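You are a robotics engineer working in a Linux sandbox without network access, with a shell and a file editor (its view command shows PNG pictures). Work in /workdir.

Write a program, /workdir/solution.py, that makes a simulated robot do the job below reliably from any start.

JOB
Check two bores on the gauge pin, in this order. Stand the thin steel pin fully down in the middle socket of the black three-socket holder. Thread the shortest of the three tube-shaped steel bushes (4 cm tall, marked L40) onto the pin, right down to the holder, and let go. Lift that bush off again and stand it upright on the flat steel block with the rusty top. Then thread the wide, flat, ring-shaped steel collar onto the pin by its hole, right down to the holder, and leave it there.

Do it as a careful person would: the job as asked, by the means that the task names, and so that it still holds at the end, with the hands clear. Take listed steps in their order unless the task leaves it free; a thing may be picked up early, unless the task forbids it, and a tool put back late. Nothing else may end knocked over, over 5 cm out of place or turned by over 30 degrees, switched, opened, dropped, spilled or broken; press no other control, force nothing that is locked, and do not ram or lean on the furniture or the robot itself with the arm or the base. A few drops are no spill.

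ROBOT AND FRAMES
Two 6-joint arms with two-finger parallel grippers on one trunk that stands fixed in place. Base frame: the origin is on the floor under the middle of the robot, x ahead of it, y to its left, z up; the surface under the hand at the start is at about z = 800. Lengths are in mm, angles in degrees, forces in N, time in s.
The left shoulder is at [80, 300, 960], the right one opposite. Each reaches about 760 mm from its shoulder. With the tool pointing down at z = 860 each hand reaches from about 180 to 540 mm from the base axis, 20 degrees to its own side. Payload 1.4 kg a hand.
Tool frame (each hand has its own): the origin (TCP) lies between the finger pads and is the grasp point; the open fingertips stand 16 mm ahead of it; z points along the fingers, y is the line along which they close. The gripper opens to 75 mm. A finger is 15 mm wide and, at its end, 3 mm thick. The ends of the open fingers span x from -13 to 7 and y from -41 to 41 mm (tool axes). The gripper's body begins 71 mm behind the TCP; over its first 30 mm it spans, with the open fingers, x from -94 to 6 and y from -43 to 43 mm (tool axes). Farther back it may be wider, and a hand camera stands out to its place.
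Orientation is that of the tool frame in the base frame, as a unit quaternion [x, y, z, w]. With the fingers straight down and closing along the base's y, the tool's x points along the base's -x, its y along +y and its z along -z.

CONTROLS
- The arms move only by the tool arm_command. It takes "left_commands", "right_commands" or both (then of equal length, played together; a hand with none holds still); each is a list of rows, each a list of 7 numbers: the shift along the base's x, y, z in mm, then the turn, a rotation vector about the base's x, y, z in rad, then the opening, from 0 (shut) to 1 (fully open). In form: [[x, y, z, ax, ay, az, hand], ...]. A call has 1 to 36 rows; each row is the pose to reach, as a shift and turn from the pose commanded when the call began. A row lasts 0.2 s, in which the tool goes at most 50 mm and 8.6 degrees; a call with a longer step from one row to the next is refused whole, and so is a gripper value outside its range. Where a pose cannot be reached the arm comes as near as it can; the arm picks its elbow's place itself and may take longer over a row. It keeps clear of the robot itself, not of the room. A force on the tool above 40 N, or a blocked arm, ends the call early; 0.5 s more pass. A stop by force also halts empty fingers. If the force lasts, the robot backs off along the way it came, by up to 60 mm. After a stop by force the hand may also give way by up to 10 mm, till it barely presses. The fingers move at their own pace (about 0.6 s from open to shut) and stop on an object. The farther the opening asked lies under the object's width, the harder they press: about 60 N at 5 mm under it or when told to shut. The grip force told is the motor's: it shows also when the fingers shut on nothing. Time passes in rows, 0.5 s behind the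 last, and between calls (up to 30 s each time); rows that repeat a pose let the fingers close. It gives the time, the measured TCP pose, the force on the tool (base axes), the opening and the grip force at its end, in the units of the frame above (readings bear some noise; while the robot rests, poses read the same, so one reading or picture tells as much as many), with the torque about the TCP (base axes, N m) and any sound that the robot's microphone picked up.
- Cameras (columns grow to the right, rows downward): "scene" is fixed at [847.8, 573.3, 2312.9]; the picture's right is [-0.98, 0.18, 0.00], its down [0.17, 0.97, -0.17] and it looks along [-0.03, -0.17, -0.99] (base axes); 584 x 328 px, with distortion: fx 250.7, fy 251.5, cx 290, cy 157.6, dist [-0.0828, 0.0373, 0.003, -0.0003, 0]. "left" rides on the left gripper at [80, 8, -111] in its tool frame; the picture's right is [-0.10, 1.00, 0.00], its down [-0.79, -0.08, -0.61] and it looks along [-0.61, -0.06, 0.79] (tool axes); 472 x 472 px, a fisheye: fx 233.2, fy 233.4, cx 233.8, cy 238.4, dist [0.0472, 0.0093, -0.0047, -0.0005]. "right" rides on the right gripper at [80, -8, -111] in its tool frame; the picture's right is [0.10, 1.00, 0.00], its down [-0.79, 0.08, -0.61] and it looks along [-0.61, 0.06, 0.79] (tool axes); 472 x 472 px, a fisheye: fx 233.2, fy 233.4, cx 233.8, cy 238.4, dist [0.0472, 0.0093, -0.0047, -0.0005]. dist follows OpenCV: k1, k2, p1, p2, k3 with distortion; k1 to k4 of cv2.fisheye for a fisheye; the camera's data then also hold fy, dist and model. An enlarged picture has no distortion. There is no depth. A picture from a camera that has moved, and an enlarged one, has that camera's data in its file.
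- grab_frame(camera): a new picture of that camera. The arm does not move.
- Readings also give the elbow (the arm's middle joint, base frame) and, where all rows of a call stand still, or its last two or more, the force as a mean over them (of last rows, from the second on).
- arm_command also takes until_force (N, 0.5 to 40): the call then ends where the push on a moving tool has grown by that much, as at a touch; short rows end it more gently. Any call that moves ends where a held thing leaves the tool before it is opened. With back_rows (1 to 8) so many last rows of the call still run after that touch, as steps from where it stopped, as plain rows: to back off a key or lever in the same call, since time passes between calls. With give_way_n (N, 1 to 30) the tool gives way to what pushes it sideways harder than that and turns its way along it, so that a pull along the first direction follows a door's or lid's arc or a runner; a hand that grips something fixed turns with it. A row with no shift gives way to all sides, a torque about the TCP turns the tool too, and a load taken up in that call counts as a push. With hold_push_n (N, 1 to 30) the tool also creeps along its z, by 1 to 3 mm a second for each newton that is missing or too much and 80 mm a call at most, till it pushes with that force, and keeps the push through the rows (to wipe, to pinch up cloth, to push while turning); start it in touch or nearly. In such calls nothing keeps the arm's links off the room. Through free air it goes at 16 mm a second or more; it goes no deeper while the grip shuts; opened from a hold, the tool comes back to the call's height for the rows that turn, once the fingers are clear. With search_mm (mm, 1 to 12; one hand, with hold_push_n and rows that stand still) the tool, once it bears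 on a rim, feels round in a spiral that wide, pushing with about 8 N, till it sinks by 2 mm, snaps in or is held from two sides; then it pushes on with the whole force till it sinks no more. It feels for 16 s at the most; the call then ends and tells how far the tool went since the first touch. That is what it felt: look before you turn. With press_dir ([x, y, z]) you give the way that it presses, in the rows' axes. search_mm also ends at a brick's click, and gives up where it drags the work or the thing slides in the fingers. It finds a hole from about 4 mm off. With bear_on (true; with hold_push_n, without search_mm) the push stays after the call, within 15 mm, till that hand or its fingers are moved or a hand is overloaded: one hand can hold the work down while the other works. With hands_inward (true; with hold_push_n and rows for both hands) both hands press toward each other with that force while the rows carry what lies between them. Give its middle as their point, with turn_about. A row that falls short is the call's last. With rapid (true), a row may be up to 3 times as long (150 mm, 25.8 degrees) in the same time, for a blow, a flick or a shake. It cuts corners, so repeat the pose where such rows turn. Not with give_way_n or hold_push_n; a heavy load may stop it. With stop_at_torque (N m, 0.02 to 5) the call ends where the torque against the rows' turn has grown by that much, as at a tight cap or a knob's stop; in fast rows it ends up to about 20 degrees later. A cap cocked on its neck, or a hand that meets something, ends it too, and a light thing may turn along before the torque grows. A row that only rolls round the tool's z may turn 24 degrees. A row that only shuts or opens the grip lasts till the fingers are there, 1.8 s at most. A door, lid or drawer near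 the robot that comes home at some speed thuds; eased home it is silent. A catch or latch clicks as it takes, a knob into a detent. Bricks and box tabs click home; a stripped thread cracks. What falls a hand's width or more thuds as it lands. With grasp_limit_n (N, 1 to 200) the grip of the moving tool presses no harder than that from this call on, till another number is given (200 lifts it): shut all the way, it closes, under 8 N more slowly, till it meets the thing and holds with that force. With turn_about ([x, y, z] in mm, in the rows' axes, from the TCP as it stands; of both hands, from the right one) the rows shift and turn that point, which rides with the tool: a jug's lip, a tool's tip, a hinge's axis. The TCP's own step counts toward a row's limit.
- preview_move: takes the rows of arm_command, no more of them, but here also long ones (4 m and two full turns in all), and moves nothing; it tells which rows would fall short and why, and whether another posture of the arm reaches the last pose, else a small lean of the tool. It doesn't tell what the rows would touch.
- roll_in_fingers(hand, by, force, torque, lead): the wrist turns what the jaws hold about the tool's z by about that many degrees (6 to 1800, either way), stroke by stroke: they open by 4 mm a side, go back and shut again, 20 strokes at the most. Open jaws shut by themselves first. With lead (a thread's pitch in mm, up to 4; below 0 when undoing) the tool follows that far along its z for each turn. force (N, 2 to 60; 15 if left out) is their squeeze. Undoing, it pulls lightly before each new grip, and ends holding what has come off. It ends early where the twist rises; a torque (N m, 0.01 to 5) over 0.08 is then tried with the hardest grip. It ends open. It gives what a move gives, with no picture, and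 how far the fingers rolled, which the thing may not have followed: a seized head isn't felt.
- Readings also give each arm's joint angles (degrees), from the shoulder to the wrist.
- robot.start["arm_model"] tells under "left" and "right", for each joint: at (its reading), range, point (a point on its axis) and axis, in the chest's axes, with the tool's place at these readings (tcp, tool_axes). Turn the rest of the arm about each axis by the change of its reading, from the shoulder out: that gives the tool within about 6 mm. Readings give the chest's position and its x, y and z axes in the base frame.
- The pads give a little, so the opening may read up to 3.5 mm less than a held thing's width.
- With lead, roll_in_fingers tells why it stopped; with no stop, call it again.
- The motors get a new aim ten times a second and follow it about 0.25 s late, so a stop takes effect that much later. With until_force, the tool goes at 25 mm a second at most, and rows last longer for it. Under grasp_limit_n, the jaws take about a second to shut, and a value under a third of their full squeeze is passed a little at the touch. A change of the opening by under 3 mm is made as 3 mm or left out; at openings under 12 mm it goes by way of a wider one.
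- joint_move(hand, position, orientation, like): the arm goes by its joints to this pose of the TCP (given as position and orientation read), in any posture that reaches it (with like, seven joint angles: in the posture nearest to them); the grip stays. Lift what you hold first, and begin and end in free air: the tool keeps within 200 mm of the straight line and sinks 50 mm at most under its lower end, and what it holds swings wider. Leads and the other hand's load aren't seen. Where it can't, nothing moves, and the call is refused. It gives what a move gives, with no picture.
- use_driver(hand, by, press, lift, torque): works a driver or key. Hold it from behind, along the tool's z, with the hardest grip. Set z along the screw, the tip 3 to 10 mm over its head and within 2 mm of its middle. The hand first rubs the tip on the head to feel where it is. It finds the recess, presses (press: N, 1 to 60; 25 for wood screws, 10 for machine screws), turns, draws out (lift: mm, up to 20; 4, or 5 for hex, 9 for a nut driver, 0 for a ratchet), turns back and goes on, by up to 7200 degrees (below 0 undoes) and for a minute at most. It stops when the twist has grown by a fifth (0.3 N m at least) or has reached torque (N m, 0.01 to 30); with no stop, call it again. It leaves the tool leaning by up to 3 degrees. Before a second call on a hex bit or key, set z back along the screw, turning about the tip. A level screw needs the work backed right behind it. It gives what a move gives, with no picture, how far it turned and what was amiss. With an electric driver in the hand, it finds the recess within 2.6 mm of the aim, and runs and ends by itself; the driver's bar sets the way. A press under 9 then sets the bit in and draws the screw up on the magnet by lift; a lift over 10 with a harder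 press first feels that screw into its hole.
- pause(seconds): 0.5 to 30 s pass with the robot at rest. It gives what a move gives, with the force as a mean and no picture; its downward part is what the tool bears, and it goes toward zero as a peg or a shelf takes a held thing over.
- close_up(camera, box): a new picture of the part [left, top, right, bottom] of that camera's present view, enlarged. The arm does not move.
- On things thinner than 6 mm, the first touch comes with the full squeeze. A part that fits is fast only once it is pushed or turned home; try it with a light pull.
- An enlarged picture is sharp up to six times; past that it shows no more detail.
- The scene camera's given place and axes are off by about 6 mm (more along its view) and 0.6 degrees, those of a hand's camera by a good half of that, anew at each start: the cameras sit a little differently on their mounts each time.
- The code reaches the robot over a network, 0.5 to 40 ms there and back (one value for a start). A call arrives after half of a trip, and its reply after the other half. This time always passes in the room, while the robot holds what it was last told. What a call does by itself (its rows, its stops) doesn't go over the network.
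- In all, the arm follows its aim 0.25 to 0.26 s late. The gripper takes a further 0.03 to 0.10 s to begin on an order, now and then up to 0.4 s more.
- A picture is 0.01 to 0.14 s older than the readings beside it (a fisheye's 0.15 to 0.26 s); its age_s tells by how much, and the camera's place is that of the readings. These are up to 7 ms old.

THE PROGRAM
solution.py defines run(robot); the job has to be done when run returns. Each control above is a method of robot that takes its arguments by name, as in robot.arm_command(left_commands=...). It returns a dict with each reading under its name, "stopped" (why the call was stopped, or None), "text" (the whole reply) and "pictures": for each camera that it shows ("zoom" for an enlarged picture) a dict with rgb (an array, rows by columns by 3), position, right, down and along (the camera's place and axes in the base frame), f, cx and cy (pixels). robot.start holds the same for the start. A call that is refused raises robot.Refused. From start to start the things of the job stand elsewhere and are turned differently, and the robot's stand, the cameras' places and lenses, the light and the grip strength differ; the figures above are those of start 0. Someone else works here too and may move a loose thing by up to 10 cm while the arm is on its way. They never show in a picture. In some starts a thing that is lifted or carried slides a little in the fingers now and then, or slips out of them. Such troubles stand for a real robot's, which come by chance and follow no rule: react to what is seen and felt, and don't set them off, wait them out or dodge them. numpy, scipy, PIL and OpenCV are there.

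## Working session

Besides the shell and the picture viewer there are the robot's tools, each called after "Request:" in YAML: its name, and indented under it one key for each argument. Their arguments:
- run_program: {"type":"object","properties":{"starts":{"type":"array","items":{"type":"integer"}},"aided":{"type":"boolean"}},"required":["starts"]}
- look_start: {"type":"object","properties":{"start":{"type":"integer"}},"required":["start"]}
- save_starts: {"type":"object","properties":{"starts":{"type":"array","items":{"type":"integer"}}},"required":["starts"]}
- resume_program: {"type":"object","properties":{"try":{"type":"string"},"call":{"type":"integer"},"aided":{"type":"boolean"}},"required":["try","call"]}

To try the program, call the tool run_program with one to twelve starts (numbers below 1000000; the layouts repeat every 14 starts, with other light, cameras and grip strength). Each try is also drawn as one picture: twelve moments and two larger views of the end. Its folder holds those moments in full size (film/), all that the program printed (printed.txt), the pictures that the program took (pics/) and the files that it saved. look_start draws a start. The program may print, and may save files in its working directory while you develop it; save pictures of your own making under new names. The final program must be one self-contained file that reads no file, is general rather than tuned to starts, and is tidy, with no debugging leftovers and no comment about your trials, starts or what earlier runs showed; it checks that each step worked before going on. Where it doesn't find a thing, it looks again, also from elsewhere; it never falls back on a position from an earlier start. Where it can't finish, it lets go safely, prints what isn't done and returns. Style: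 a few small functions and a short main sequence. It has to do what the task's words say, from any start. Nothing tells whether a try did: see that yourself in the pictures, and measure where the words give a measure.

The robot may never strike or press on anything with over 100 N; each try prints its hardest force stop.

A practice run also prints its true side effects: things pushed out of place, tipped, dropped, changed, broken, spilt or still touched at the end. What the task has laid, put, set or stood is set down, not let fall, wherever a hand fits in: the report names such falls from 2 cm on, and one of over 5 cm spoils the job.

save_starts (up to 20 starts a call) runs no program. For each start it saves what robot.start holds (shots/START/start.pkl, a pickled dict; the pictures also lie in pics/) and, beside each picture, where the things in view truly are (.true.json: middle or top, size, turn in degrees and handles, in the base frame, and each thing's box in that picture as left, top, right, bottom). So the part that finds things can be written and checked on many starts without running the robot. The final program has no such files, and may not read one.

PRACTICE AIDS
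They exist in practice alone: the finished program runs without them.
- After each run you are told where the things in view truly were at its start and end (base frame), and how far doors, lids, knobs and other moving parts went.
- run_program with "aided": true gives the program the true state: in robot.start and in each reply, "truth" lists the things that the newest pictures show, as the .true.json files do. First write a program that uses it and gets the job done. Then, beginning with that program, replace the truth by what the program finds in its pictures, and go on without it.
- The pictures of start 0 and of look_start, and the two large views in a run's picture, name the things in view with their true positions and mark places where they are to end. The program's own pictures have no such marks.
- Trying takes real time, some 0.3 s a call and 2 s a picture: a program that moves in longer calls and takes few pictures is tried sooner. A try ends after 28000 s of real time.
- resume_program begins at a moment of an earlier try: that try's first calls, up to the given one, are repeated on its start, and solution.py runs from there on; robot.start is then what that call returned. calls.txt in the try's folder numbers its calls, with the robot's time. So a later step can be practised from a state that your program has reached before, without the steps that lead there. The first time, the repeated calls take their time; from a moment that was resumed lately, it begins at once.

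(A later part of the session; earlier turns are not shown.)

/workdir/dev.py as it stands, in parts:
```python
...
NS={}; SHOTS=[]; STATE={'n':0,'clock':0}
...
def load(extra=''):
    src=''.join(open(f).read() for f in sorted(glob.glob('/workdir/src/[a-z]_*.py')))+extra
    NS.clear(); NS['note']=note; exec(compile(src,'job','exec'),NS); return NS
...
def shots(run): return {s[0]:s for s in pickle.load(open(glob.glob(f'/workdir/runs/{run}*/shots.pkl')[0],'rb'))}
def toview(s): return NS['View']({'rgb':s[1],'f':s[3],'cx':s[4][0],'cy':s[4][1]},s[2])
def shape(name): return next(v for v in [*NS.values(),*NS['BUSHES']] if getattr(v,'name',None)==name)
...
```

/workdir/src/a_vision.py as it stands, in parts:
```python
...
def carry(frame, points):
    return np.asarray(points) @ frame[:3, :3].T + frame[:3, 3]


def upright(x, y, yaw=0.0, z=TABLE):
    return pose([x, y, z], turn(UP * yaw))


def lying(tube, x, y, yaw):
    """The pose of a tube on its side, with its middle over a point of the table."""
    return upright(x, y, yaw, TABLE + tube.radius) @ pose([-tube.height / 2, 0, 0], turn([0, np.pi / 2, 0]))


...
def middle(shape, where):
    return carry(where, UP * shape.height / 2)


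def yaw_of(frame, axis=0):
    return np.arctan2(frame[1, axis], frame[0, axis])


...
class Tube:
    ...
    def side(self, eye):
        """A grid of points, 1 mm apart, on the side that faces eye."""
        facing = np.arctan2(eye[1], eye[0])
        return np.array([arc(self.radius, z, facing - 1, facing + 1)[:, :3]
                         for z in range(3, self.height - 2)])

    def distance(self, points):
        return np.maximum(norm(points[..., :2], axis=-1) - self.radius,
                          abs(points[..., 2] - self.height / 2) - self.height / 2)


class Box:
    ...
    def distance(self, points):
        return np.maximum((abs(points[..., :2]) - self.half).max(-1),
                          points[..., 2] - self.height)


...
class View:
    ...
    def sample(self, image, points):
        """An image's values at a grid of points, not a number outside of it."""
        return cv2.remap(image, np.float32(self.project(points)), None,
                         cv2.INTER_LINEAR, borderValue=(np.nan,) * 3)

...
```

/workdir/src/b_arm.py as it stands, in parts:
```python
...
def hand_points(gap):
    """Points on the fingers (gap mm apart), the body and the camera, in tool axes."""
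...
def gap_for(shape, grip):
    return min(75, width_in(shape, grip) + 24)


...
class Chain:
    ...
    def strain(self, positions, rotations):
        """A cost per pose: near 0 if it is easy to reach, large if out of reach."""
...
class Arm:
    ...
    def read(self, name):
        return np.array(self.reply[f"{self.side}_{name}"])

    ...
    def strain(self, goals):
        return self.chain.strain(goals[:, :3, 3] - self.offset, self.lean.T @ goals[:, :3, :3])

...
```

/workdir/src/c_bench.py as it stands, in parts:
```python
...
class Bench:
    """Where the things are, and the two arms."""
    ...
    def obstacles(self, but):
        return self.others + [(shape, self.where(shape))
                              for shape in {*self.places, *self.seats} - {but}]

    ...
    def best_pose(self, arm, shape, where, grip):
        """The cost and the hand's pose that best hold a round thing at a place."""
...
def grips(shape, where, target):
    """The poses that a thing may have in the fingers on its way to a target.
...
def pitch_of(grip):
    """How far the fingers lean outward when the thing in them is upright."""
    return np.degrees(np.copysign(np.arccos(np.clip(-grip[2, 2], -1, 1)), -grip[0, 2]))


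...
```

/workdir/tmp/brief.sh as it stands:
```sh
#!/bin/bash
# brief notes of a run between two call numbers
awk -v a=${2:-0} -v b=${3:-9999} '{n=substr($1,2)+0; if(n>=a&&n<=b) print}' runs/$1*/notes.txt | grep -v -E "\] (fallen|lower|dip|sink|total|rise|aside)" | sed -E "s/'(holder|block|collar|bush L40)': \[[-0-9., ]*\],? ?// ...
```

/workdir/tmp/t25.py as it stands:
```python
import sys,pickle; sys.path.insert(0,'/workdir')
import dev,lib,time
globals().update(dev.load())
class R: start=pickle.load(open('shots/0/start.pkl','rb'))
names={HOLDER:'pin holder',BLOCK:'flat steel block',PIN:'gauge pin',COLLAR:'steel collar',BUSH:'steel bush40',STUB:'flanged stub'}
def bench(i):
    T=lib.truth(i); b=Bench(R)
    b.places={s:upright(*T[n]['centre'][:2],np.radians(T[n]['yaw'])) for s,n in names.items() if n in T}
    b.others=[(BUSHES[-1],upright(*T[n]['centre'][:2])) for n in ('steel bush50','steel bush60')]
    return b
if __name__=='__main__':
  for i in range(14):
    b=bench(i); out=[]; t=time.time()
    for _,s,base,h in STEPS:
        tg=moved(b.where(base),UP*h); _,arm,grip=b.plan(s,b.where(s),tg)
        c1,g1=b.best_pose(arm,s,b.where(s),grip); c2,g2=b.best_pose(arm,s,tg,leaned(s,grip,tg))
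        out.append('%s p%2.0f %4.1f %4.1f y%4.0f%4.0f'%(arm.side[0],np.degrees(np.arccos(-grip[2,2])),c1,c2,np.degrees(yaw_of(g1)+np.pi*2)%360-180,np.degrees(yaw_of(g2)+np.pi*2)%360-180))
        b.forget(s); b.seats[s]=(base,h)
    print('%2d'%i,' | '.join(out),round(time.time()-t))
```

Request:
run_program:
  starts: [74,75,76,77,78,79,87,91]

```text
start 74: the program ran to its end; ended at 339 s after 279 calls; force stops 0; side effects: none; picture: runs/033_start74/film.png
truly, at the start (base frame, mm): gauge pin middle [390.0, 141.0, 830.0], turned 141.0 degrees; middle pin socket top [358.0, 20.0, 806.0], turned -90.0 degrees; steel bush middle [410.0, -190.0, 820.0], turned 115.0 degrees; front middle pallet nest top [1473.0, 865.0, 820.0], turned -90.0 degrees; flat steel block middle [540.0, 28.0, 817.0], turned 112.0 degrees; steel collar middle [362.0, -95.0, 811.0], turned 103.0 degrees; steel bush middle [543.0, -285.0, 830.0], turned -84.0 degrees; flanged stub middle [543.0, 190.0, 822.0], turned -90.0 degrees; steel bush middle [578.0, -205.0, 825.0], turned -92.0 degrees; field meter middle [578.0, -415.0, 821.0], turned -90.0 degrees; wire brush middle [668.0, -300.0, 820.0], turned -88.0 degrees; pin holder middle [358.0, 20.0, 815.0], turned -90.0 degrees; grease tin middle [668.0, -105.0, 817.0], turned -90.0 degrees; tare key middle [631.0, 8.0, 850.0], slid to -0.0 (shut 0.0, open 2.0); demagnetiser switch middle [789.0, -344.0, 836.0], turned to -22.0 degrees (shut -22.0, open 22.0); height gauge middle [590.0, -670.0, 1047.0], turned -90.0 degrees
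truly, at the end (base frame, mm): gauge pin middle [345.0, 25.0, 836.0], turned 125.0 degrees; middle pin socket top [345.0, 25.0, 806.0], turned -90.0 degrees; steel bush middle [541.0, 28.0, 855.0], turned 140.0 degrees; front middle pallet nest top [1473.0, 865.0, 820.0], turned -90.0 degrees; flat steel block middle [540.0, 28.0, 817.0], turned 112.0 degrees; steel collar middle [345.0, 26.0, 841.0], turned 72.0 degrees; field meter on key middle [527.0, -453.0, 841.0], slid to -0.0 (shut 0.0, open 2.0); steel bush middle [543.0, -285.0, 830.0], turned -84.0 degrees; field meter middle [578.0, -415.0, 821.0], turned -90.0 degrees; flanged stub middle [543.0, 190.0, 822.0], turned -90.0 degrees; pin holder middle [345.0, 25.0, 815.0], turned -90.0 degrees; steel bush middle [578.0, -205.0, 825.0], turned -92.0 degrees; gauge on button middle [531.0, -688.0, 1093.0], slid to -0.0 (shut 0.0, open 4.0); gauge probe middle [565.0, -670.0, 1055.0], slid to 0.0 (shut 0.0, open 105.0)
truly, parts that move: tare key slides from 0 (shut) to 2 (open) mm: -0 at the start, -0 to -0 on the way, -0 at the end; demagnetiser switch turns from -22 (shut) to 22 (open) degrees: -22 at the start, -22 to -22 on the way, -22 at the end; gauge probe slides from 0 (shut) to 105 (open) mm: 0 at the start, 0 to 0 on the way, 0 at the end; field meter on key slides from 0 (shut) to 2 (open) mm: -0 at the start, -0 to -0 on the way, -0 at the end; gauge on button slides from 0 (shut) to 4 (open) mm: -0 at the start, -0 to -0 on the way, -0 at the end
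Trouble: lost sight of the bush L40
Done.
859 279

start 75: the program ran to its end; ended at 542 s after 253 calls; force stops 0; side effects: bush tipped; picture: runs/033_start75/film.png
truly, at the start (base frame, mm): gauge pin middle [471.0, 229.0, 830.0], turned 108.0 degrees; middle pin socket top [380.0, 46.0, 806.0], turned -90.0 degrees; steel bush middle [456.0, -27.0, 820.0], turned 50.0 degrees; front middle pallet nest top [1423.0, 815.0, 820.0], turned -90.0 degrees; flat steel block middle [483.0, 77.0, 817.0], turned -44.0 degrees; steel collar middle [404.0, -105.0, 811.0], turned 5.0 degrees; steel bush middle [565.0, -259.0, 830.0], turned -84.0 degrees; flanged stub middle [565.0, 216.0, 822.0], turned -90.0 degrees; field meter middle [600.0, -389.0, 821.0], turned -90.0 degrees; steel bush middle [600.0, -179.0, 825.0], turned -92.0 degrees; pin holder middle [380.0, 46.0, 815.0], turned -90.0 degrees; wire brush middle [690.0, -274.0, 820.0], turned -88.0 degrees; demagnetiser switch middle [739.0, -394.0, 836.0], turned to -22.0 degrees (shut -22.0, open 22.0); tare key middle [653.0, 34.0, 850.0], slid to -0.0 (shut 0.0, open 2.0); grease tin middle [690.0, -79.0, 817.0], turned -90.0 degrees; parts scale middle [783.0, 106.0, 834.0], turned -90.0 degrees
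truly, at the end (base frame, mm): gauge pin middle [366.0, 53.0, 836.0], turned 81.0 degrees; middle pin socket top [366.0, 53.0, 806.0], turned -92.0 degrees; steel bush middle [417.0, 27.0, 820.0], turned 46.0 degrees; front middle pallet nest top [1423.0, 815.0, 820.0], turned -90.0 degrees; flat steel block middle [483.0, 77.0, 817.0], turned -44.0 degrees; steel collar middle [404.0, -105.0, 811.0], turned 5.0 degrees; steel bush middle [565.0, -259.0, 830.0], turned -84.0 degrees; field meter middle [600.0, -389.0, 821.0], turned -90.0 degrees; pin holder middle [366.0, 53.0, 815.0], turned -92.0 degrees; flanged stub middle [565.0, 216.0, 822.0], turned -90.0 degrees; gauge zero button middle [481.0, -702.0, 1093.0], slid to -0.0 (shut 0.0, open 4.0); gauge probe middle [515.0, -720.0, 1055.0], slid to 0.0 (shut 0.0, open 105.0); gauge on button middle [481.0, -738.0, 1093.0], slid to -0.0 (shut 0.0, open 4.0); steel bush middle [600.0, -179.0, 825.0], turned -92.0 degrees
truly, parts that move: demagnetiser switch turns from -22 (shut) to 22 (open) degrees: -22 at the start, -22 to -22 on the way, -22 at the end; tare key slides from 0 (shut) to 2 (open) mm: -0 at the start, -0 to -0 on the way, -0 at the end; gauge probe slides from 0 (shut) to 105 (open) mm: 0 at the start, 0 to 0 on the way, 0 at the end; field meter on key slides from 0 (shut) to 2 (open) mm: -0 at the start, -0 to -0 on the way, -0 at the end; gauge zero button slides from 0 (shut) to 4 (open) mm: -0 at the start, -0 to -0 on the way, -0 at the end; gauge on button slides from 0 (shut) to 4 (open) mm: -0 at the start, -0 to -0 on the way, -0 at the end
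Trouble: the right arm was stopped: stopped in row 11 (right hand): the held thing left the tool; the commanded pose is now the measured one
Trouble: no hand gets at the bush L40
Trouble: no hand gets at the bush L40
Trouble: no hand gets at the bush L40
Trouble: no hand gets at the bush L40
Trouble: the bush L40 is not where it seemed to be
Trouble: the bush L40 is not where it seemed to be
Trouble: the bush L40 is not where it seemed to be
Not done: thread the L40 bush onto the pin; stand that bush on the block; thread the collar onto the pin
1315 253

start 76: the program ran to its end; ended at 336 s after 246 calls; force stops 0; side effects: none; picture: runs/033_start76/film.png
truly, at the start (base frame, mm): gauge pin middle [555.0, 208.0, 830.0], turned -8.0 degrees; middle pin socket top [430.0, 85.0, 806.0], turned -90.0 degrees; steel bush middle [597.0, -36.0, 820.0], turned 66.0 degrees; front middle pallet nest top [1473.0, 815.0, 820.0], turned -90.0 degrees; flat steel block middle [522.0, 128.0, 817.0], turned -23.0 degrees; steel collar middle [462.0, -99.0, 811.0], turned 79.0 degrees; field meter on key middle [599.0, -388.0, 841.0], slid to -0.0 (shut 0.0, open 2.0); pin holder middle [430.0, 85.0, 815.0], turned -90.0 degrees; flanged stub middle [615.0, 255.0, 822.0], turned -90.0 degrees; steel bush middle [615.0, -220.0, 830.0], turned -84.0 degrees; field meter middle [650.0, -350.0, 821.0], turned -90.0 degrees; steel bush middle [650.0, -140.0, 825.0], turned -92.0 degrees; wire brush middle [740.0, -235.0, 820.0], turned -88.0 degrees; tare key middle [703.0, 73.0, 850.0], slid to -0.0 (shut 0.0, open 2.0); demagnetiser switch middle [789.0, -394.0, 836.0], turned to -22.0 degrees (shut -22.0, open 22.0); grease tin middle [740.0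, -40.0, 817.0], turned -90.0 degrees
truly, at the end (base frame, mm): gauge pin middle [425.0, 87.0, 836.0], turned -24.0 degrees; middle pin socket top [425.0, 87.0, 806.0], turned -91.0 degrees; steel bush middle [541.0, 34.0, 855.0], turned 106.0 degrees; front middle pallet nest top [1473.0, 815.0, 820.0], turned -90.0 degrees; flat steel block middle [539.0, 34.0, 817.0], turned -20.0 degrees; steel collar middle [424.0, 88.0, 841.0], turned 120.0 degrees; field meter on key middle [599.0, -388.0, 841.0], slid to -0.0 (shut 0.0, open 2.0); pin holder middle [425.0, 87.0, 815.0], turned -91.0 degrees; steel bush middle [615.0, -220.0, 830.0], turned -84.0 degrees; flanged stub middle [615.0, 255.0, 822.0], turned -90.0 degrees; field meter middle [650.0, -350.0, 821.0], turned -90.0 degrees; gauge zero button middle [531.0, -702.0, 1093.0], slid to -0.0 (shut 0.0, open 4.0)
truly, parts that move: field meter on key slides from 0 (shut) to 2 (open) mm: -0 at the start, -0 to -0 on the way, -0 at the end; tare key slides from 0 (shut) to 2 (open) mm: -0 at the start, -0 to -0 on the way, -0 at the end; demagnetiser switch turns from -22 (shut) to 22 (open) degrees: -22 at the start, -22 to -22 on the way, -22 at the end; gauge zero button slides from 0 (shut) to 4 (open) mm: -0 at the start, -0 to -0 on the way, -0 at the end
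Trouble: the right arm was stopped: stopped in row 10 (right hand): the held thing left the tool; the commanded pose is now the measured one
Done.
845 246

start 77: the program ran to its end; ended at 303 s after 258 calls; force stops 0; side effects: none; picture: runs/033_start77/film.png
truly, at the start (base frame, mm): gauge pin middle [555.0, 142.0, 830.0], turned 12.0 degrees; middle pin socket top [430.0, 45.0, 806.0], turned -90.0 degrees; steel bush middle [584.0, -115.0, 820.0], turned -169.0 degrees; front middle pallet nest top [1473.0, 865.0, 820.0], turned -90.0 degrees; flat steel block middle [562.0, -17.0, 817.0], turned 91.0 degrees; steel collar middle [403.0, -188.0, 811.0], turned 89.0 degrees; steel bush middle [615.0, -260.0, 830.0], turned -84.0 degrees; field meter on key middle [599.0, -428.0, 841.0], slid to -0.0 (shut 0.0, open 2.0); flanged stub middle [615.0, 215.0, 822.0], turned -90.0 degrees; pin holder middle [430.0, 45.0, 815.0], turned -90.0 degrees; field meter middle [650.0, -390.0, 821.0], turned -90.0 degrees; steel bush middle [650.0, -180.0, 825.0], turned -92.0 degrees; wire brush middle [740.0, -275.0, 820.0], turned -88.0 degrees; demagnetiser switch middle [789.0, -344.0, 836.0], turned to -22.0 degrees (shut -22.0, open 22.0); tare key middle [703.0, 33.0, 850.0], slid to -0.0 (shut 0.0, open 2.0); grease tin middle [740.0, -80.0, 817.0], turned -90.0 degrees
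truly, at the end (base frame, mm): gauge pin middle [423.0, 49.0, 836.0], turned -3.0 degrees; middle pin socket top [423.0, 49.0, 806.0], turned -91.0 degrees; steel bush middle [563.0, -15.0, 855.0], turned 171.0 degrees; front middle pallet nest top [1473.0, 865.0, 820.0], turned -90.0 degrees; flat steel block middle [562.0, -17.0, 817.0], turned 91.0 degrees; steel collar middle [422.0, 50.0, 841.0], turned 144.0 degrees; field meter on key middle [599.0, -428.0, 841.0], slid to -0.0 (shut 0.0, open 2.0); pin holder middle [423.0, 49.0, 815.0], turned -91.0 degrees; steel bush middle [615.0, -260.0, 830.0], turned -84.0 degrees; gauge on button middle [531.0, -688.0, 1093.0], slid to -0.0 (shut 0.0, open 4.0); gauge probe middle [565.0, -670.0, 1055.0], slid to 0.0 (shut 0.0, open 105.0); field meter middle [650.0, -390.0, 821.0], turned -90.0 degrees
truly, parts that move: field meter on key slides from 0 (shut) to 2 (open) mm: -0 at the start, -0 to -0 on the way, -0 at the end; demagnetiser switch turns from -22 (shut) to 22 (open) degrees: -22 at the start, -22 to -22 on the way, -22 at the end; tare key slides from 0 (shut) to 2 (open) mm: -0 at the start, -0 to -0 on the way, -0 at the end; gauge probe slides from 0 (shut) to 105 (open) mm: 0 at the start, 0 to 0 on the way, 0 at the end; gauge on button slides from 0 (shut) to 4 (open) mm: -0 at the start, -0 to -0 on the way, -0 at the end
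Done.
767 258

start 78: the program ran to its end; ended at 297 s after 244 calls; force stops 0; side effects: none; picture: runs/033_start78/film.png
truly, at the start (base frame, mm): gauge pin middle [557.0, 298.0, 830.0], turned 126.0 degrees; middle pin socket top [480.0, 122.0, 806.0], turned -90.0 degrees; steel bush middle [551.0, 18.0, 820.0], turned -105.0 degrees; front middle pallet nest top [1523.0, 865.0, 820.0], turned -90.0 degrees; flat steel block middle [621.0, 142.0, 817.0], turned -100.0 degrees; steel collar middle [444.0, -54.0, 811.0], turned 82.0 degrees; steel bush middle [665.0, -183.0, 830.0], turned -84.0 degrees; field meter middle [700.0, -313.0, 821.0], turned -90.0 degrees; steel bush middle [700.0, -103.0, 825.0], turned -92.0 degrees; wire brush middle [790.0, -198.0, 820.0], turned -88.0 degrees; pin holder middle [480.0, 122.0, 815.0], turned -90.0 degrees; demagnetiser switch middle [839.0, -344.0, 836.0], turned to -22.0 degrees (shut -22.0, open 22.0)
truly, at the end (base frame, mm): gauge pin middle [469.0, 127.0, 836.0], turned 102.0 degrees; middle pin socket top [469.0, 126.0, 806.0], turned -90.0 degrees; steel bush middle [621.0, 141.0, 855.0], turned -101.0 degrees; front middle pallet nest top [1523.0, 865.0, 820.0], turned -90.0 degrees; flat steel block middle [621.0, 142.0, 817.0], turned -100.0 degrees; steel collar middle [469.0, 126.0, 841.0], turned 52.0 degrees; pin holder middle [469.0, 126.0, 815.0], turned -90.0 degrees
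truly, parts that move: demagnetiser switch turns from -22 (shut) to 22 (open) degrees: -22 at the start, -22 to -22 on the way, -22 at the end; field meter on key slides from 0 (shut) to 2 (open) mm: -0 at the start, -0 to -0 on the way, -0 at the end; tare key slides from 0 (shut) to 2 (open) mm: -0 at the start, -0 to -0 on the way, -0 at the end
Done.
701 244

start 79: the program ran to its end; ended at 410 s after 312 calls; force stops 0; side effects: none; picture: runs/033_start79/film.png
truly, at the start (base frame, mm): gauge pin middle [453.0, 156.0, 830.0], turned -3.0 degrees; middle pin socket top [419.0, 70.0, 806.0], turned -90.0 degrees; steel bush middle [516.0, -88.0, 820.0], turned 50.0 degrees; front middle pallet nest top [1523.0, 915.0, 820.0], turned -90.0 degrees; flat steel block middle [569.0, 71.0, 817.0], turned 85.0 degrees; steel collar middle [429.0, -204.0, 811.0], turned -91.0 degrees; field meter on key middle [588.0, -403.0, 841.0], slid to -0.0 (shut 0.0, open 2.0); steel bush middle [604.0, -235.0, 830.0], turned -84.0 degrees; flanged stub middle [604.0, 240.0, 822.0], turned -90.0 degrees; pin holder middle [419.0, 70.0, 815.0], turned -90.0 degrees; field meter middle [639.0, -365.0, 821.0], turned -90.0 degrees; steel bush middle [639.0, -155.0, 825.0], turned -92.0 degrees; wire brush middle [729.0, -250.0, 820.0], turned -88.0 degrees; tare key middle [692.0, 58.0, 850.0], slid to -0.0 (shut 0.0, open 2.0); height gauge middle [640.0, -620.0, 1047.0], turned -90.0 degrees; grease tin middle [729.0, -55.0, 817.0], turned -90.0 degrees
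truly, at the end (base frame, mm): gauge pin middle [401.0, 78.0, 836.0], turned -46.0 degrees; middle pin socket top [401.0, 78.0, 806.0], turned -90.0 degrees; steel bush middle [570.0, 71.0, 855.0], turned 81.0 degrees; front middle pallet nest top [1523.0, 915.0, 820.0], turned -90.0 degrees; flat steel block middle [569.0, 71.0, 817.0], turned 85.0 degrees; steel collar middle [401.0, 78.0, 841.0], turned -28.0 degrees; field meter on key middle [588.0, -403.0, 841.0], slid to -0.0 (shut 0.0, open 2.0); pin holder middle [401.0, 78.0, 815.0], turned -90.0 degrees; steel bush middle [604.0, -235.0, 830.0], turned -84.0 degrees; field meter middle [639.0, -365.0, 821.0], turned -90.0 degrees; flanged stub middle [604.0, 240.0, 822.0], turned -90.0 degrees
truly, parts that move: field meter on key slides from 0 (shut) to 2 (open) mm: -0 at the start, -0 to -0 on the way, -0 at the end; tare key slides from 0 (shut) to 2 (open) mm: -0 at the start, -0 to -0 on the way, -0 at the end; gauge probe slides from 0 (shut) to 105 (open) mm: 0 at the start, 0 to 0 on the way, 0 at the end; demagnetiser switch turns from -22 (shut) to 22 (open) degrees: -22 at the start, -22 to -22 on the way, -22 at the end
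Trouble: the left arm was stopped: stopped in row 3 (left hand): the held thing left the tool; the commanded pose is now the measured one
Trouble: the left arm was stopped: stopped in row 3 (left hand): the held thing left the tool; the commanded pose is now the measured one
Done.
964 312

start 87: the program ran to its end; ended at 352 s after 281 calls; force stops 0; side effects: none; picture: runs/033_start87/film.png
truly, at the start (base frame, mm): gauge pin middle [572.0, 290.0, 830.0], turned -88.0 degrees; middle pin socket top [480.0, 133.0, 806.0], turned -90.0 degrees; steel bush middle [645.0, -31.0, 820.0], turned -84.0 degrees; front middle pallet nest top [1523.0, 865.0, 820.0], turned -90.0 degrees; flat steel block middle [559.0, 157.0, 817.0], turned 73.0 degrees; steel collar middle [488.0, -17.0, 811.0], turned -76.0 degrees; field meter on key middle [649.0, -340.0, 841.0], slid to -0.0 (shut 0.0, open 2.0); steel bush middle [665.0, -172.0, 830.0], turned -84.0 degrees; field meter middle [700.0, -302.0, 821.0], turned -90.0 degrees; steel bush middle [700.0, -92.0, 825.0], turned -92.0 degrees; wire brush middle [790.0, -187.0, 820.0], turned -88.0 degrees; demagnetiser switch middle [839.0, -344.0, 836.0], turned to -22.0 degrees (shut -22.0, open 22.0); pin holder middle [480.0, 133.0, 815.0], turned -90.0 degrees
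truly, at the end (base frame, mm): gauge pin middle [472.0, 140.0, 836.0], turned -109.0 degrees; middle pin socket top [472.0, 140.0, 806.0], turned -88.0 degrees; steel bush middle [561.0, 157.0, 855.0], turned -73.0 degrees; front middle pallet nest top [1523.0, 865.0, 820.0], turned -90.0 degrees; flat steel block middle [559.0, 157.0, 817.0], turned 73.0 degrees; steel collar middle [474.0, 139.0, 841.0], turned -100.0 degrees; pin holder middle [472.0, 140.0, 815.0], turned -88.0 degrees; field meter on key middle [649.0, -340.0, 841.0], slid to -0.0 (shut 0.0, open 2.0)
truly, parts that move: field meter on key slides from 0 (shut) to 2 (open) mm: -0 at the start, -0 to -0 on the way, -0 at the end; demagnetiser switch turns from -22 (shut) to 22 (open) degrees: -22 at the start, -22 to -22 on the way, -22 at the end; tare key slides from 0 (shut) to 2 (open) mm: -0 at the start, -0 to -0 on the way, -0 at the end
Trouble: lost sight of the bush L40
Done.
846 281

start 91: the program ran to its end; ended at 517 s after 379 calls; force stops 0; side effects: bush tipped; picture: runs/033_start91/film.png
truly, at the start (base frame, mm): gauge pin middle [555.0, 142.0, 830.0], turned 12.0 degrees; middle pin socket top [430.0, 45.0, 806.0], turned -90.0 degrees; steel bush middle [584.0, -115.0, 820.0], turned -169.0 degrees; front middle pallet nest top [1473.0, 865.0, 820.0], turned -90.0 degrees; flat steel block middle [562.0, -17.0, 817.0], turned 91.0 degrees; steel collar middle [403.0, -188.0, 811.0], turned 89.0 degrees; steel bush middle [615.0, -260.0, 830.0], turned -84.0 degrees; field meter on key middle [599.0, -428.0, 841.0], slid to -0.0 (shut 0.0, open 2.0); flanged stub middle [615.0, 215.0, 822.0], turned -90.0 degrees; pin holder middle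 [430.0, 45.0, 815.0], turned -90.0 degrees; field meter middle [650.0, -390.0, 821.0], turned -90.0 degrees; steel bush middle [650.0, -180.0, 825.0], turned -92.0 degrees; wire brush middle [740.0, -275.0, 820.0], turned -88.0 degrees; demagnetiser switch middle [789.0, -344.0, 836.0], turned to -22.0 degrees (shut -22.0, open 22.0); tare key middle [703.0, 33.0, 850.0], slid to -0.0 (shut 0.0, open 2.0); grease tin middle [740.0, -80.0, 817.0], turned -90.0 degrees
truly, at the end (base frame, mm): gauge pin middle [411.0, 48.0, 836.0], turned -3.0 degrees; middle pin socket top [411.0, 48.0, 806.0], turned -94.0 degrees; steel bush middle [561.0, -18.0, 855.0], turned 104.0 degrees; front middle pallet nest top [1473.0, 865.0, 820.0], turned -90.0 degrees; flat steel block middle [562.0, -17.0, 817.0], turned 91.0 degrees; steel collar middle [410.0, 49.0, 841.0], turned 150.0 degrees; field meter on key middle [599.0, -428.0, 841.0], slid to -0.0 (shut 0.0, open 2.0); gauge zero button middle [531.0, -652.0, 1093.0], slid to -0.0 (shut 0.0, open 4.0); pin holder middle [411.0, 48.0, 815.0], turned -94.0 degrees; steel bush middle [615.0, -260.0, 830.0], turned -84.0 degrees; gauge on button middle [531.0, -688.0, 1093.0], slid to -0.0 (shut 0.0, open 4.0); gauge probe middle [565.0, -670.0, 1055.0], slid to 0.0 (shut 0.0, open 105.0); field meter middle [650.0, -390.0, 821.0], turned -90.0 degrees; flanged stub middle [615.0, 215.0, 822.0], turned -90.0 degrees
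truly, parts that move: field meter on key slides from 0 (shut) to 2 (open) mm: -0 at the start, -0 to -0 on the way, -0 at the end; demagnetiser switch turns from -22 (shut) to 22 (open) degrees: -22 at the start, -22 to -22 on the way, -22 at the end; tare key slides from 0 (shut) to 2 (open) mm: -0 at the start, -0 to -0 on the way, -0 at the end; gauge probe slides from 0 (shut) to 105 (open) mm: 0 at the start, 0 to 0 on the way, 0 at the end; gauge on button slides from 0 (shut) to 4 (open) mm: -0 at the start, -0 to -0 on the way, -0 at the end; gauge zero button slides from 0 (shut) to 4 (open) mm: -0 at the start, -0 to -0 on the way, -0 at the end
Trouble: this bush is one of the longer two
Trouble: the right arm was stopped: stopped in row 11 (right hand): the held thing left the tool; the commanded pose is now the measured one
Trouble: the right arm was stopped: stopped in row 11 (right hand): the held thing left the tool; the commanded pose is now the measured one
Done.
1182 379
```

```bash
cd /workdir && for r in 75 91 76 79; do echo "== $r"; tmp/brief.sh 033_start$r 75 | grep -E "\] (survey|plan|spot|TROUBLE|width|lengths)" | sed -E 's/ d\[.*//; s/the (right|left) arm was stopped: stopped in//' | awk '{printf "%s | ", $0} /TROUBLE/{print ""}' | cut -c1-420; echo; done; grep -h "survey" runs/033_start75/notes.txt | sed -n 3p | cut -c1-300
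```

```text
== 75
[83 90s] survey {} | [83 90s] plan bush L40 right 2.61 pitch 25.00 [383. 68. 830.] False | [86 102s] spot bush L40 0.74 | [95 111s] lengths [0.94 0.79 0.76] | [96 112s] width 38.2 | [97 115s] TROUBLE  row 11 (right hand): the held thing left the tool | 
[110 127s] survey {'bush L40': [453.0, 34.0, 'lying'], } | [110 127s] plan bush L40 left 121.75 pitch -90.00 [448. 220. 820.] True | [110 127s] TROUBLE no hand gets at the bush L40 | 
[124 163s] survey {'bush L40': [453.0, 34.0, 'lying'], } | [124 163s] plan bush L40 left 121.77 pitch -90.00 [448. 220. 820.] True | [124 163s] TROUBLE no hand gets at the bush L40 | 
[138 202s] survey {'bush L40': [438.0, 17.0, 'lying']} | [138 202s] plan bush L40 left 132.05 pitch -75.00 [448. 220. 820.] True | [138 202s] TROUBLE no hand gets at the bush L40 | 
[150 240s] survey {'bush L40': [445.0, 27.0, 'lying']} | [150 240s] plan bush L40 left 123.79 pitch -75.00 [448. 220. 820.] True | [150 240s] TROUBLE no hand gets at the bush L40 | 
[162 269s] survey {} | [165 284s] survey {} | [168 301s] survey {} | [171 317s] survey {} | [174 335s] survey {} | [179 358s] survey {} | [179 358s] plan bush L40 left 60.12 pitch 35.00 [381. 69. 830.] False | [183 372s] spot bush L40 0.26 | [183 372s] TROUBLE the bush L40 is not where it seemed to be | 
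[196 386s] survey {} | [199 400s] survey {} | [199 400s] plan bush L40 left 10.85 pitch 45.00 [381. 69. 830.] False | [202 412s] spot bush L40 0.33 | [202 412s] TROUBLE the bush L40 is not where it seemed to be | 
[215 425s] survey {} | [218 439s] survey {} | [221 451s] survey {} | [224 461s] survey {} | [227 470s] survey {} | [232 486s] survey {} | [235 496s] survey {} | [238 506s] survey {} | [241 516s] survey {} | [241 516s] plan bush L40 right 9.14 pitch 45.00 [381. 69. 830.] False | [244 529s] spot bush L40 0.25 | [244 529s] TROUBLE the bush L40 is not where it seemed to be | 

== 91
[83 90s] survey {} | [83 90s] plan bush L40 right 4.23 pitch 45.00 [426. 49. 830.] False | [86 104s] spot bush L40 0.67 | [97 114s] lengths [0.77 0.85 0.7 ] | [97 114s] TROUBLE this bush is one of the longer two | 
[112 128s] survey {} | [112 128s] plan bush L40 right 4.83 pitch 40.00 [426. 49. 830.] False | [115 144s] spot bush L40 0.59 | [126 155s] lengths [0.9 0.77 0.73] | [127 157s] width 39.2 | [130 164s] TROUBLE  row 11 (right hand): the held thing left the tool | 
[145 177s] survey {} | [145 177s] plan bush L40 right 3.74 pitch 30.00 [420. 53. 830.] False | [148 196s] spot bush L40 0.64 | [159 207s] lengths [0.86 0.71 0.68] | [160 209s] width 39.2 | [161 212s] TROUBLE  row 11 (right hand): the held thing left the tool | 
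[176 225s] survey {'bush L40': [525.0, 40.0, 'lying'], } | [176 225s] plan bush L40 left 18.56 pitch -50.00 [535. 120. 800.] False | [180 251s] spot bush L40 0.72 | [187 261s] width 39.2 | [212 303s] plan bush L40 left 2.58 pitch 25.00 [416. 54. 830.] False | [215 309s] spot bush L40 0.69 | [236 328s] lengths [0.91 0.78 0.74] | [237 330s] width 39.5 | [242 336s] spot holder 0.86 | [278 376s] survey {} | [278 376s] pl

== 76
[77 87s] survey {} | [77 87s] plan bush L40 right 11.74 pitch 45.00 [438. 71. 830.] False | [80 102s] spot bush L40 0.64 | [94 114s] lengths [0.8 0.69 0.67] | [95 116s] width 38.5 | [100 123s] spot holder 0.84 | [133 156s] survey {} | [133 156s] plan bush L40 right 4.04 pitch 45.00 [548. 15. 835.] False | [136 171s] spot holder 0.75 | [142 178s] width 38.1 | [153 191s] spot block 0.78 | [180 224s] survey {} | [180 22
[202 268s] survey {} | [202 268s] plan collar right 3.59 pitch 30.00 [437. 71. 830.] False | [205 282s] spot collar 0.66 | [214 293s] width 58.8 | [219 300s] spot holder 0.74 | 

== 79
[82 88s] survey {} | [82 88s] plan bush L40 right 2.71 pitch 30.00 [407. 87. 830.] False | [85 102s] spot bush L40 0.69 | [96 112s] lengths [0.93 0.78 0.74] | [97 114s] width 38.8 | [102 120s] spot holder 0.85 | [134 151s] survey {} | [134 151s] plan bush L40 left 4.36 pitch 35.00 [567. 82. 835.] False | [137 165s] spot holder 0.73 | [146 175s] width 39.0 | [151 182s] TROUBLE  row 3 (left hand): the held thing left t
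[167 195s] survey {} | [167 195s] plan bush L40 left 4.39 pitch 35.00 [567. 82. 835.] False | [170 218s] spot holder 0.75 | [185 235s] width 38.4 | [189 240s] TROUBLE  row 3 (left hand): the held thing left the tool | 
[205 254s] survey {} | [205 254s] plan bush L40 left 4.49 pitch 35.00 [567. 82. 835.] False | [208 279s] spot holder 0.75 | [219 290s] width 38.8 | [230 301s] spot block 0.90 | [262 330s] survey {} | [262 330s] plan collar right 3.53 pitch 25.00 [399. 90. 830.] False | [265 351s] spot collar 0.67 | [275 363s] width 58.9 | [280 371s] spot holder 0.75 | 

[110 127s] survey {'block': [496.0, 89.0], 'holder': [381.0, 69.0], 'bush L40': [453.0, 34.0, 'lying'], 'collar': [417.0, -92.0], "stub's flange": [577.0, 231.0]} [[577.0, 231.0], [611.0, -171.0], [578.0, -258.0]] ['pin']
```

```bash
cd /workdir && python - <<'E'
import sys; sys.path.insert(0,'/workdir')
import re,cv2,numpy as np
from lib import sheet
ims=[]
for r,ks in (('033_start75',(2,)),('033_start91',(3,4))):
    t=open(f'runs/{r}/notes.txt').read()
    sp=[int(x) for x in re.findall(r'\[(\d+) \S+ survey',t)]
    for k in ks:
        im=cv2.imread(f'runs/{r}/v{sp[k]:03d}.jpg')[:,:,::-1]; ims.append(cv2.resize(im,(640,int(im.shape[0]*640/im.shape[1])))[:400])
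h=min(i.shape[0] for i in ims); cv2.imwrite('tmp/a.png',np.hstack([i[:h] for i in ims])[:,:,::-1])
E
```

```text
(no output)
```

View /workdir/tmp/a.png

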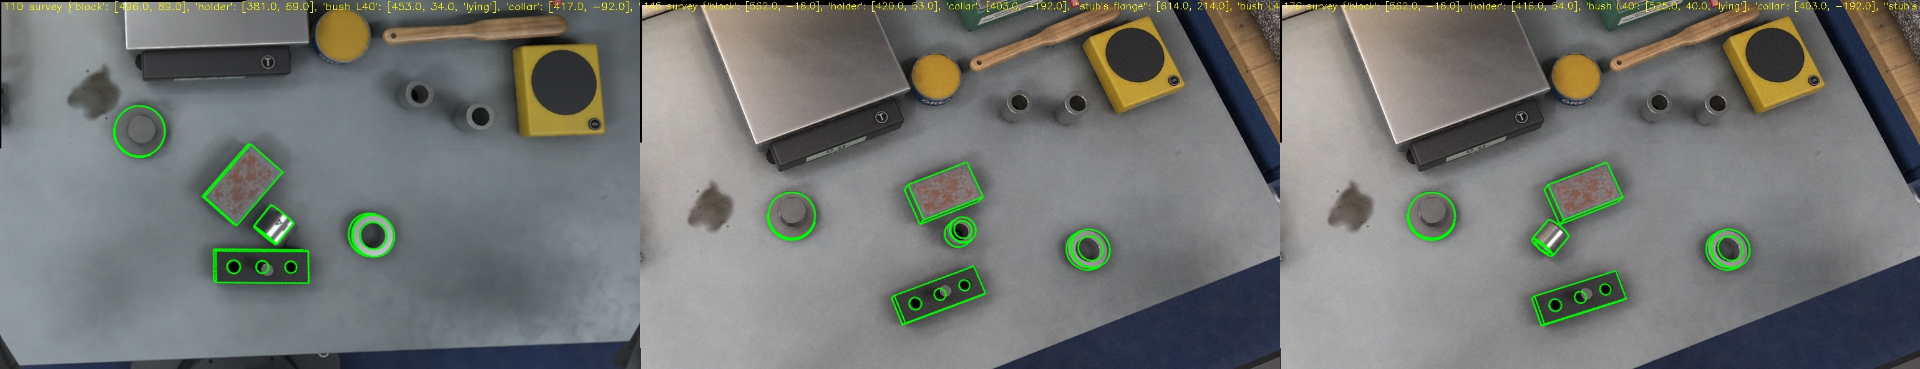

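```bash
cd /workdir && for d in runs/0[0-3]*_start*; do case $d in *026*|*027*|*028*|*029*) continue;; esac; [ -f $d/notes.txt ] && awk -v d=$(basename $d) '/\] plan /{p=$4} /left the tool|can.t see the/{printf "%s:%s ", d, p}' $d/notes.txt; done; echo; cat > tmp/t55.py <<'E'
"""unwrap the bush's side in recorded hand pictures"""
import sys,glob,re,pickle,os; sys.path.insert(0,'/workdir')
import dev,lib
globals().update(dev.load())
def unwrap(v,w,k=3,half=1.35):
    eye=carry(inv(w),v.eye); f=np.arctan2(eye[1],eye[0])
    a=f+np.arange(-half,half,1/20/k); z=np.arange(38,2,-1/k)
    P=np.dstack([20*np.cos(a)+0*z[:,None],20*np.sin(a)+0*z[:,None],z[:,None]+0*a])
    return np.nan_to_num(v.sample(v.rgb,carry(w,P)))
if __name__=='__main__':
  ims=[]
  for d in sorted(glob.glob('runs/03[03]_start*')):
    t=open(d+'/notes.txt').read(); S=dev.shots(os.path.basename(d))
    for n in re.findall(r'\[(\d+) \S+ lengths',t):
        s=S[int(n)]; im=np.uint8(unwrap(dev.toview(s),s[5][0][1])); cv2.putText(im,d[-2:]+'/'+n,(2,12),0,.4,(255,255,0)); ims.append(im)
  while len(ims)%7: ims.append(ims[0]*0)
  cv2.imwrite('tmp/a.png',np.vstack([np.hstack(ims[i:i+7]) for i in range(0,len(ims),7)])[:,:,::-1])
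E
python tmp/t55.py
```

```text
017_start46:bush 020_start48:bush 024_start46:pin 024_start51:pin 024_start51:pin 025_start52:bush 025_start62:bush 030_start67:bush 030_start67:bush 030_start67:collar 030_start70:collar 033_start75:bush 033_start76:collar 033_start79:bush 033_start79:bush 033_start91:bush 033_start91:bush 
```

View /workdir/tmp/a.png

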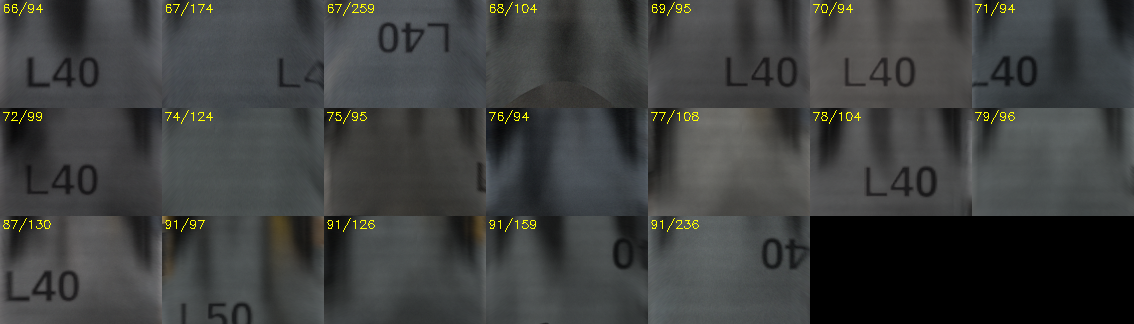

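```bash
cd /workdir && cat > tmp/t56.py <<'E'
import sys; sys.path.insert(0,'/workdir'); sys.path.insert(0,'/workdir/tmp')
from t25 import *
import dev; dev.NS['note']=lambda *a,**k:None
s=dev.shots('033_start75')[110]; b=Bench(R)
b.places={dev.shape(n):w for n,w in s[5]}; b.others=[(LONG_BUSH,upright(*p)) for p in [[577.0, 231.0], [611.0, -171.0], [578.0, -258.0]]]; b.seats[PIN]=(HOLDER,6)
w=b.places[BUSH]; print(middle(BUSH,w),np.degrees(yaw_of(w,2)),np.degrees(yaw_of(b.places[BLOCK])))
for tg in (upright(450,200),lying(BUSH,450,200,0)):
  for g in grips(BUSH,w,tg):
    for arm in b.arms:
        c,goal=b.best_pose(arm,BUSH,w,g); P=carry(goal,hand_points(gap_for(BUSH,g)))
        print(arm.side[0],'p%4.0f'%pitch_of(g),'ends' if abs(g[1,2])>.7 else 'dia ','c%4.0f strain%4.0f'%(c,arm.strain(goal[None])[0]),{o.name[:3]:round(o.distance(carry(inv(at),P)).min()) for o,at in b.obstacles(BUSH) if o.distance(carry(inv(at),P)).min()<15})
E
python tmp/t56.py
```

```text
[437.68  47.72 820.  ] 138.12657243002803 135.96918515551081
l p -50 dia  c 239 strain   0 {'hol': -4, 'blo': -2}
r p -50 dia  c 296 strain   5 {'hol': -4, 'blo': -2}
l p -45 dia  c 247 strain   1 {'hol': -5, 'blo': -3}
r p -45 dia  c 306 strain   8 {'hol': -5, 'blo': -3}
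l p -90 dia  c 204 strain   1 {'hol': 5, 'blo': -2}
r p -90 dia  c 183 strain   8 {'hol': 5, 'blo': -2}
l p -90 ends c 116 strain   0 {'pin': 8, 'hol': 2, 'blo': 6}
r p -90 ends c 229 strain  75 {'pin': 8, 'hol': 2, 'blo': 6}
l p -75 dia  c 118 strain   0 {'hol': 3, 'blo': -1}
r p -75 dia  c 280 strain   4 {'hol': 3, 'blo': -1}
l p -90 ends c 137 strain   0 {'pin': 6, 'hol': -5}
r p -90 ends c 236 strain   1 {'pin': -2, 'hol': 0, 'blo': 12}
l p -60 dia  c 224 strain   0 {'hol': 0, 'blo': -2}
r p -60 dia  c 272 strain   3 {'hol': 0, 'blo': -2}
l p -90 ends c 148 strain   1 {'pin': 3, 'hol': -3, 'blo': 15}
r p -90 ends c 231 strain   0 {'pin': -2, 'hol': -2}
l p -45 dia  c 237 strain   0 {'hol': -2, 'blo': -3}
r p -45 dia  c 301 strain   6 {'hol': -2, 'blo': -3}
l p -90 ends c 231 strain   0 {'pin': 2, 'hol': -4}
r p -90 ends c 229 strain   0 {'pin': 2, 'hol': -4}
```

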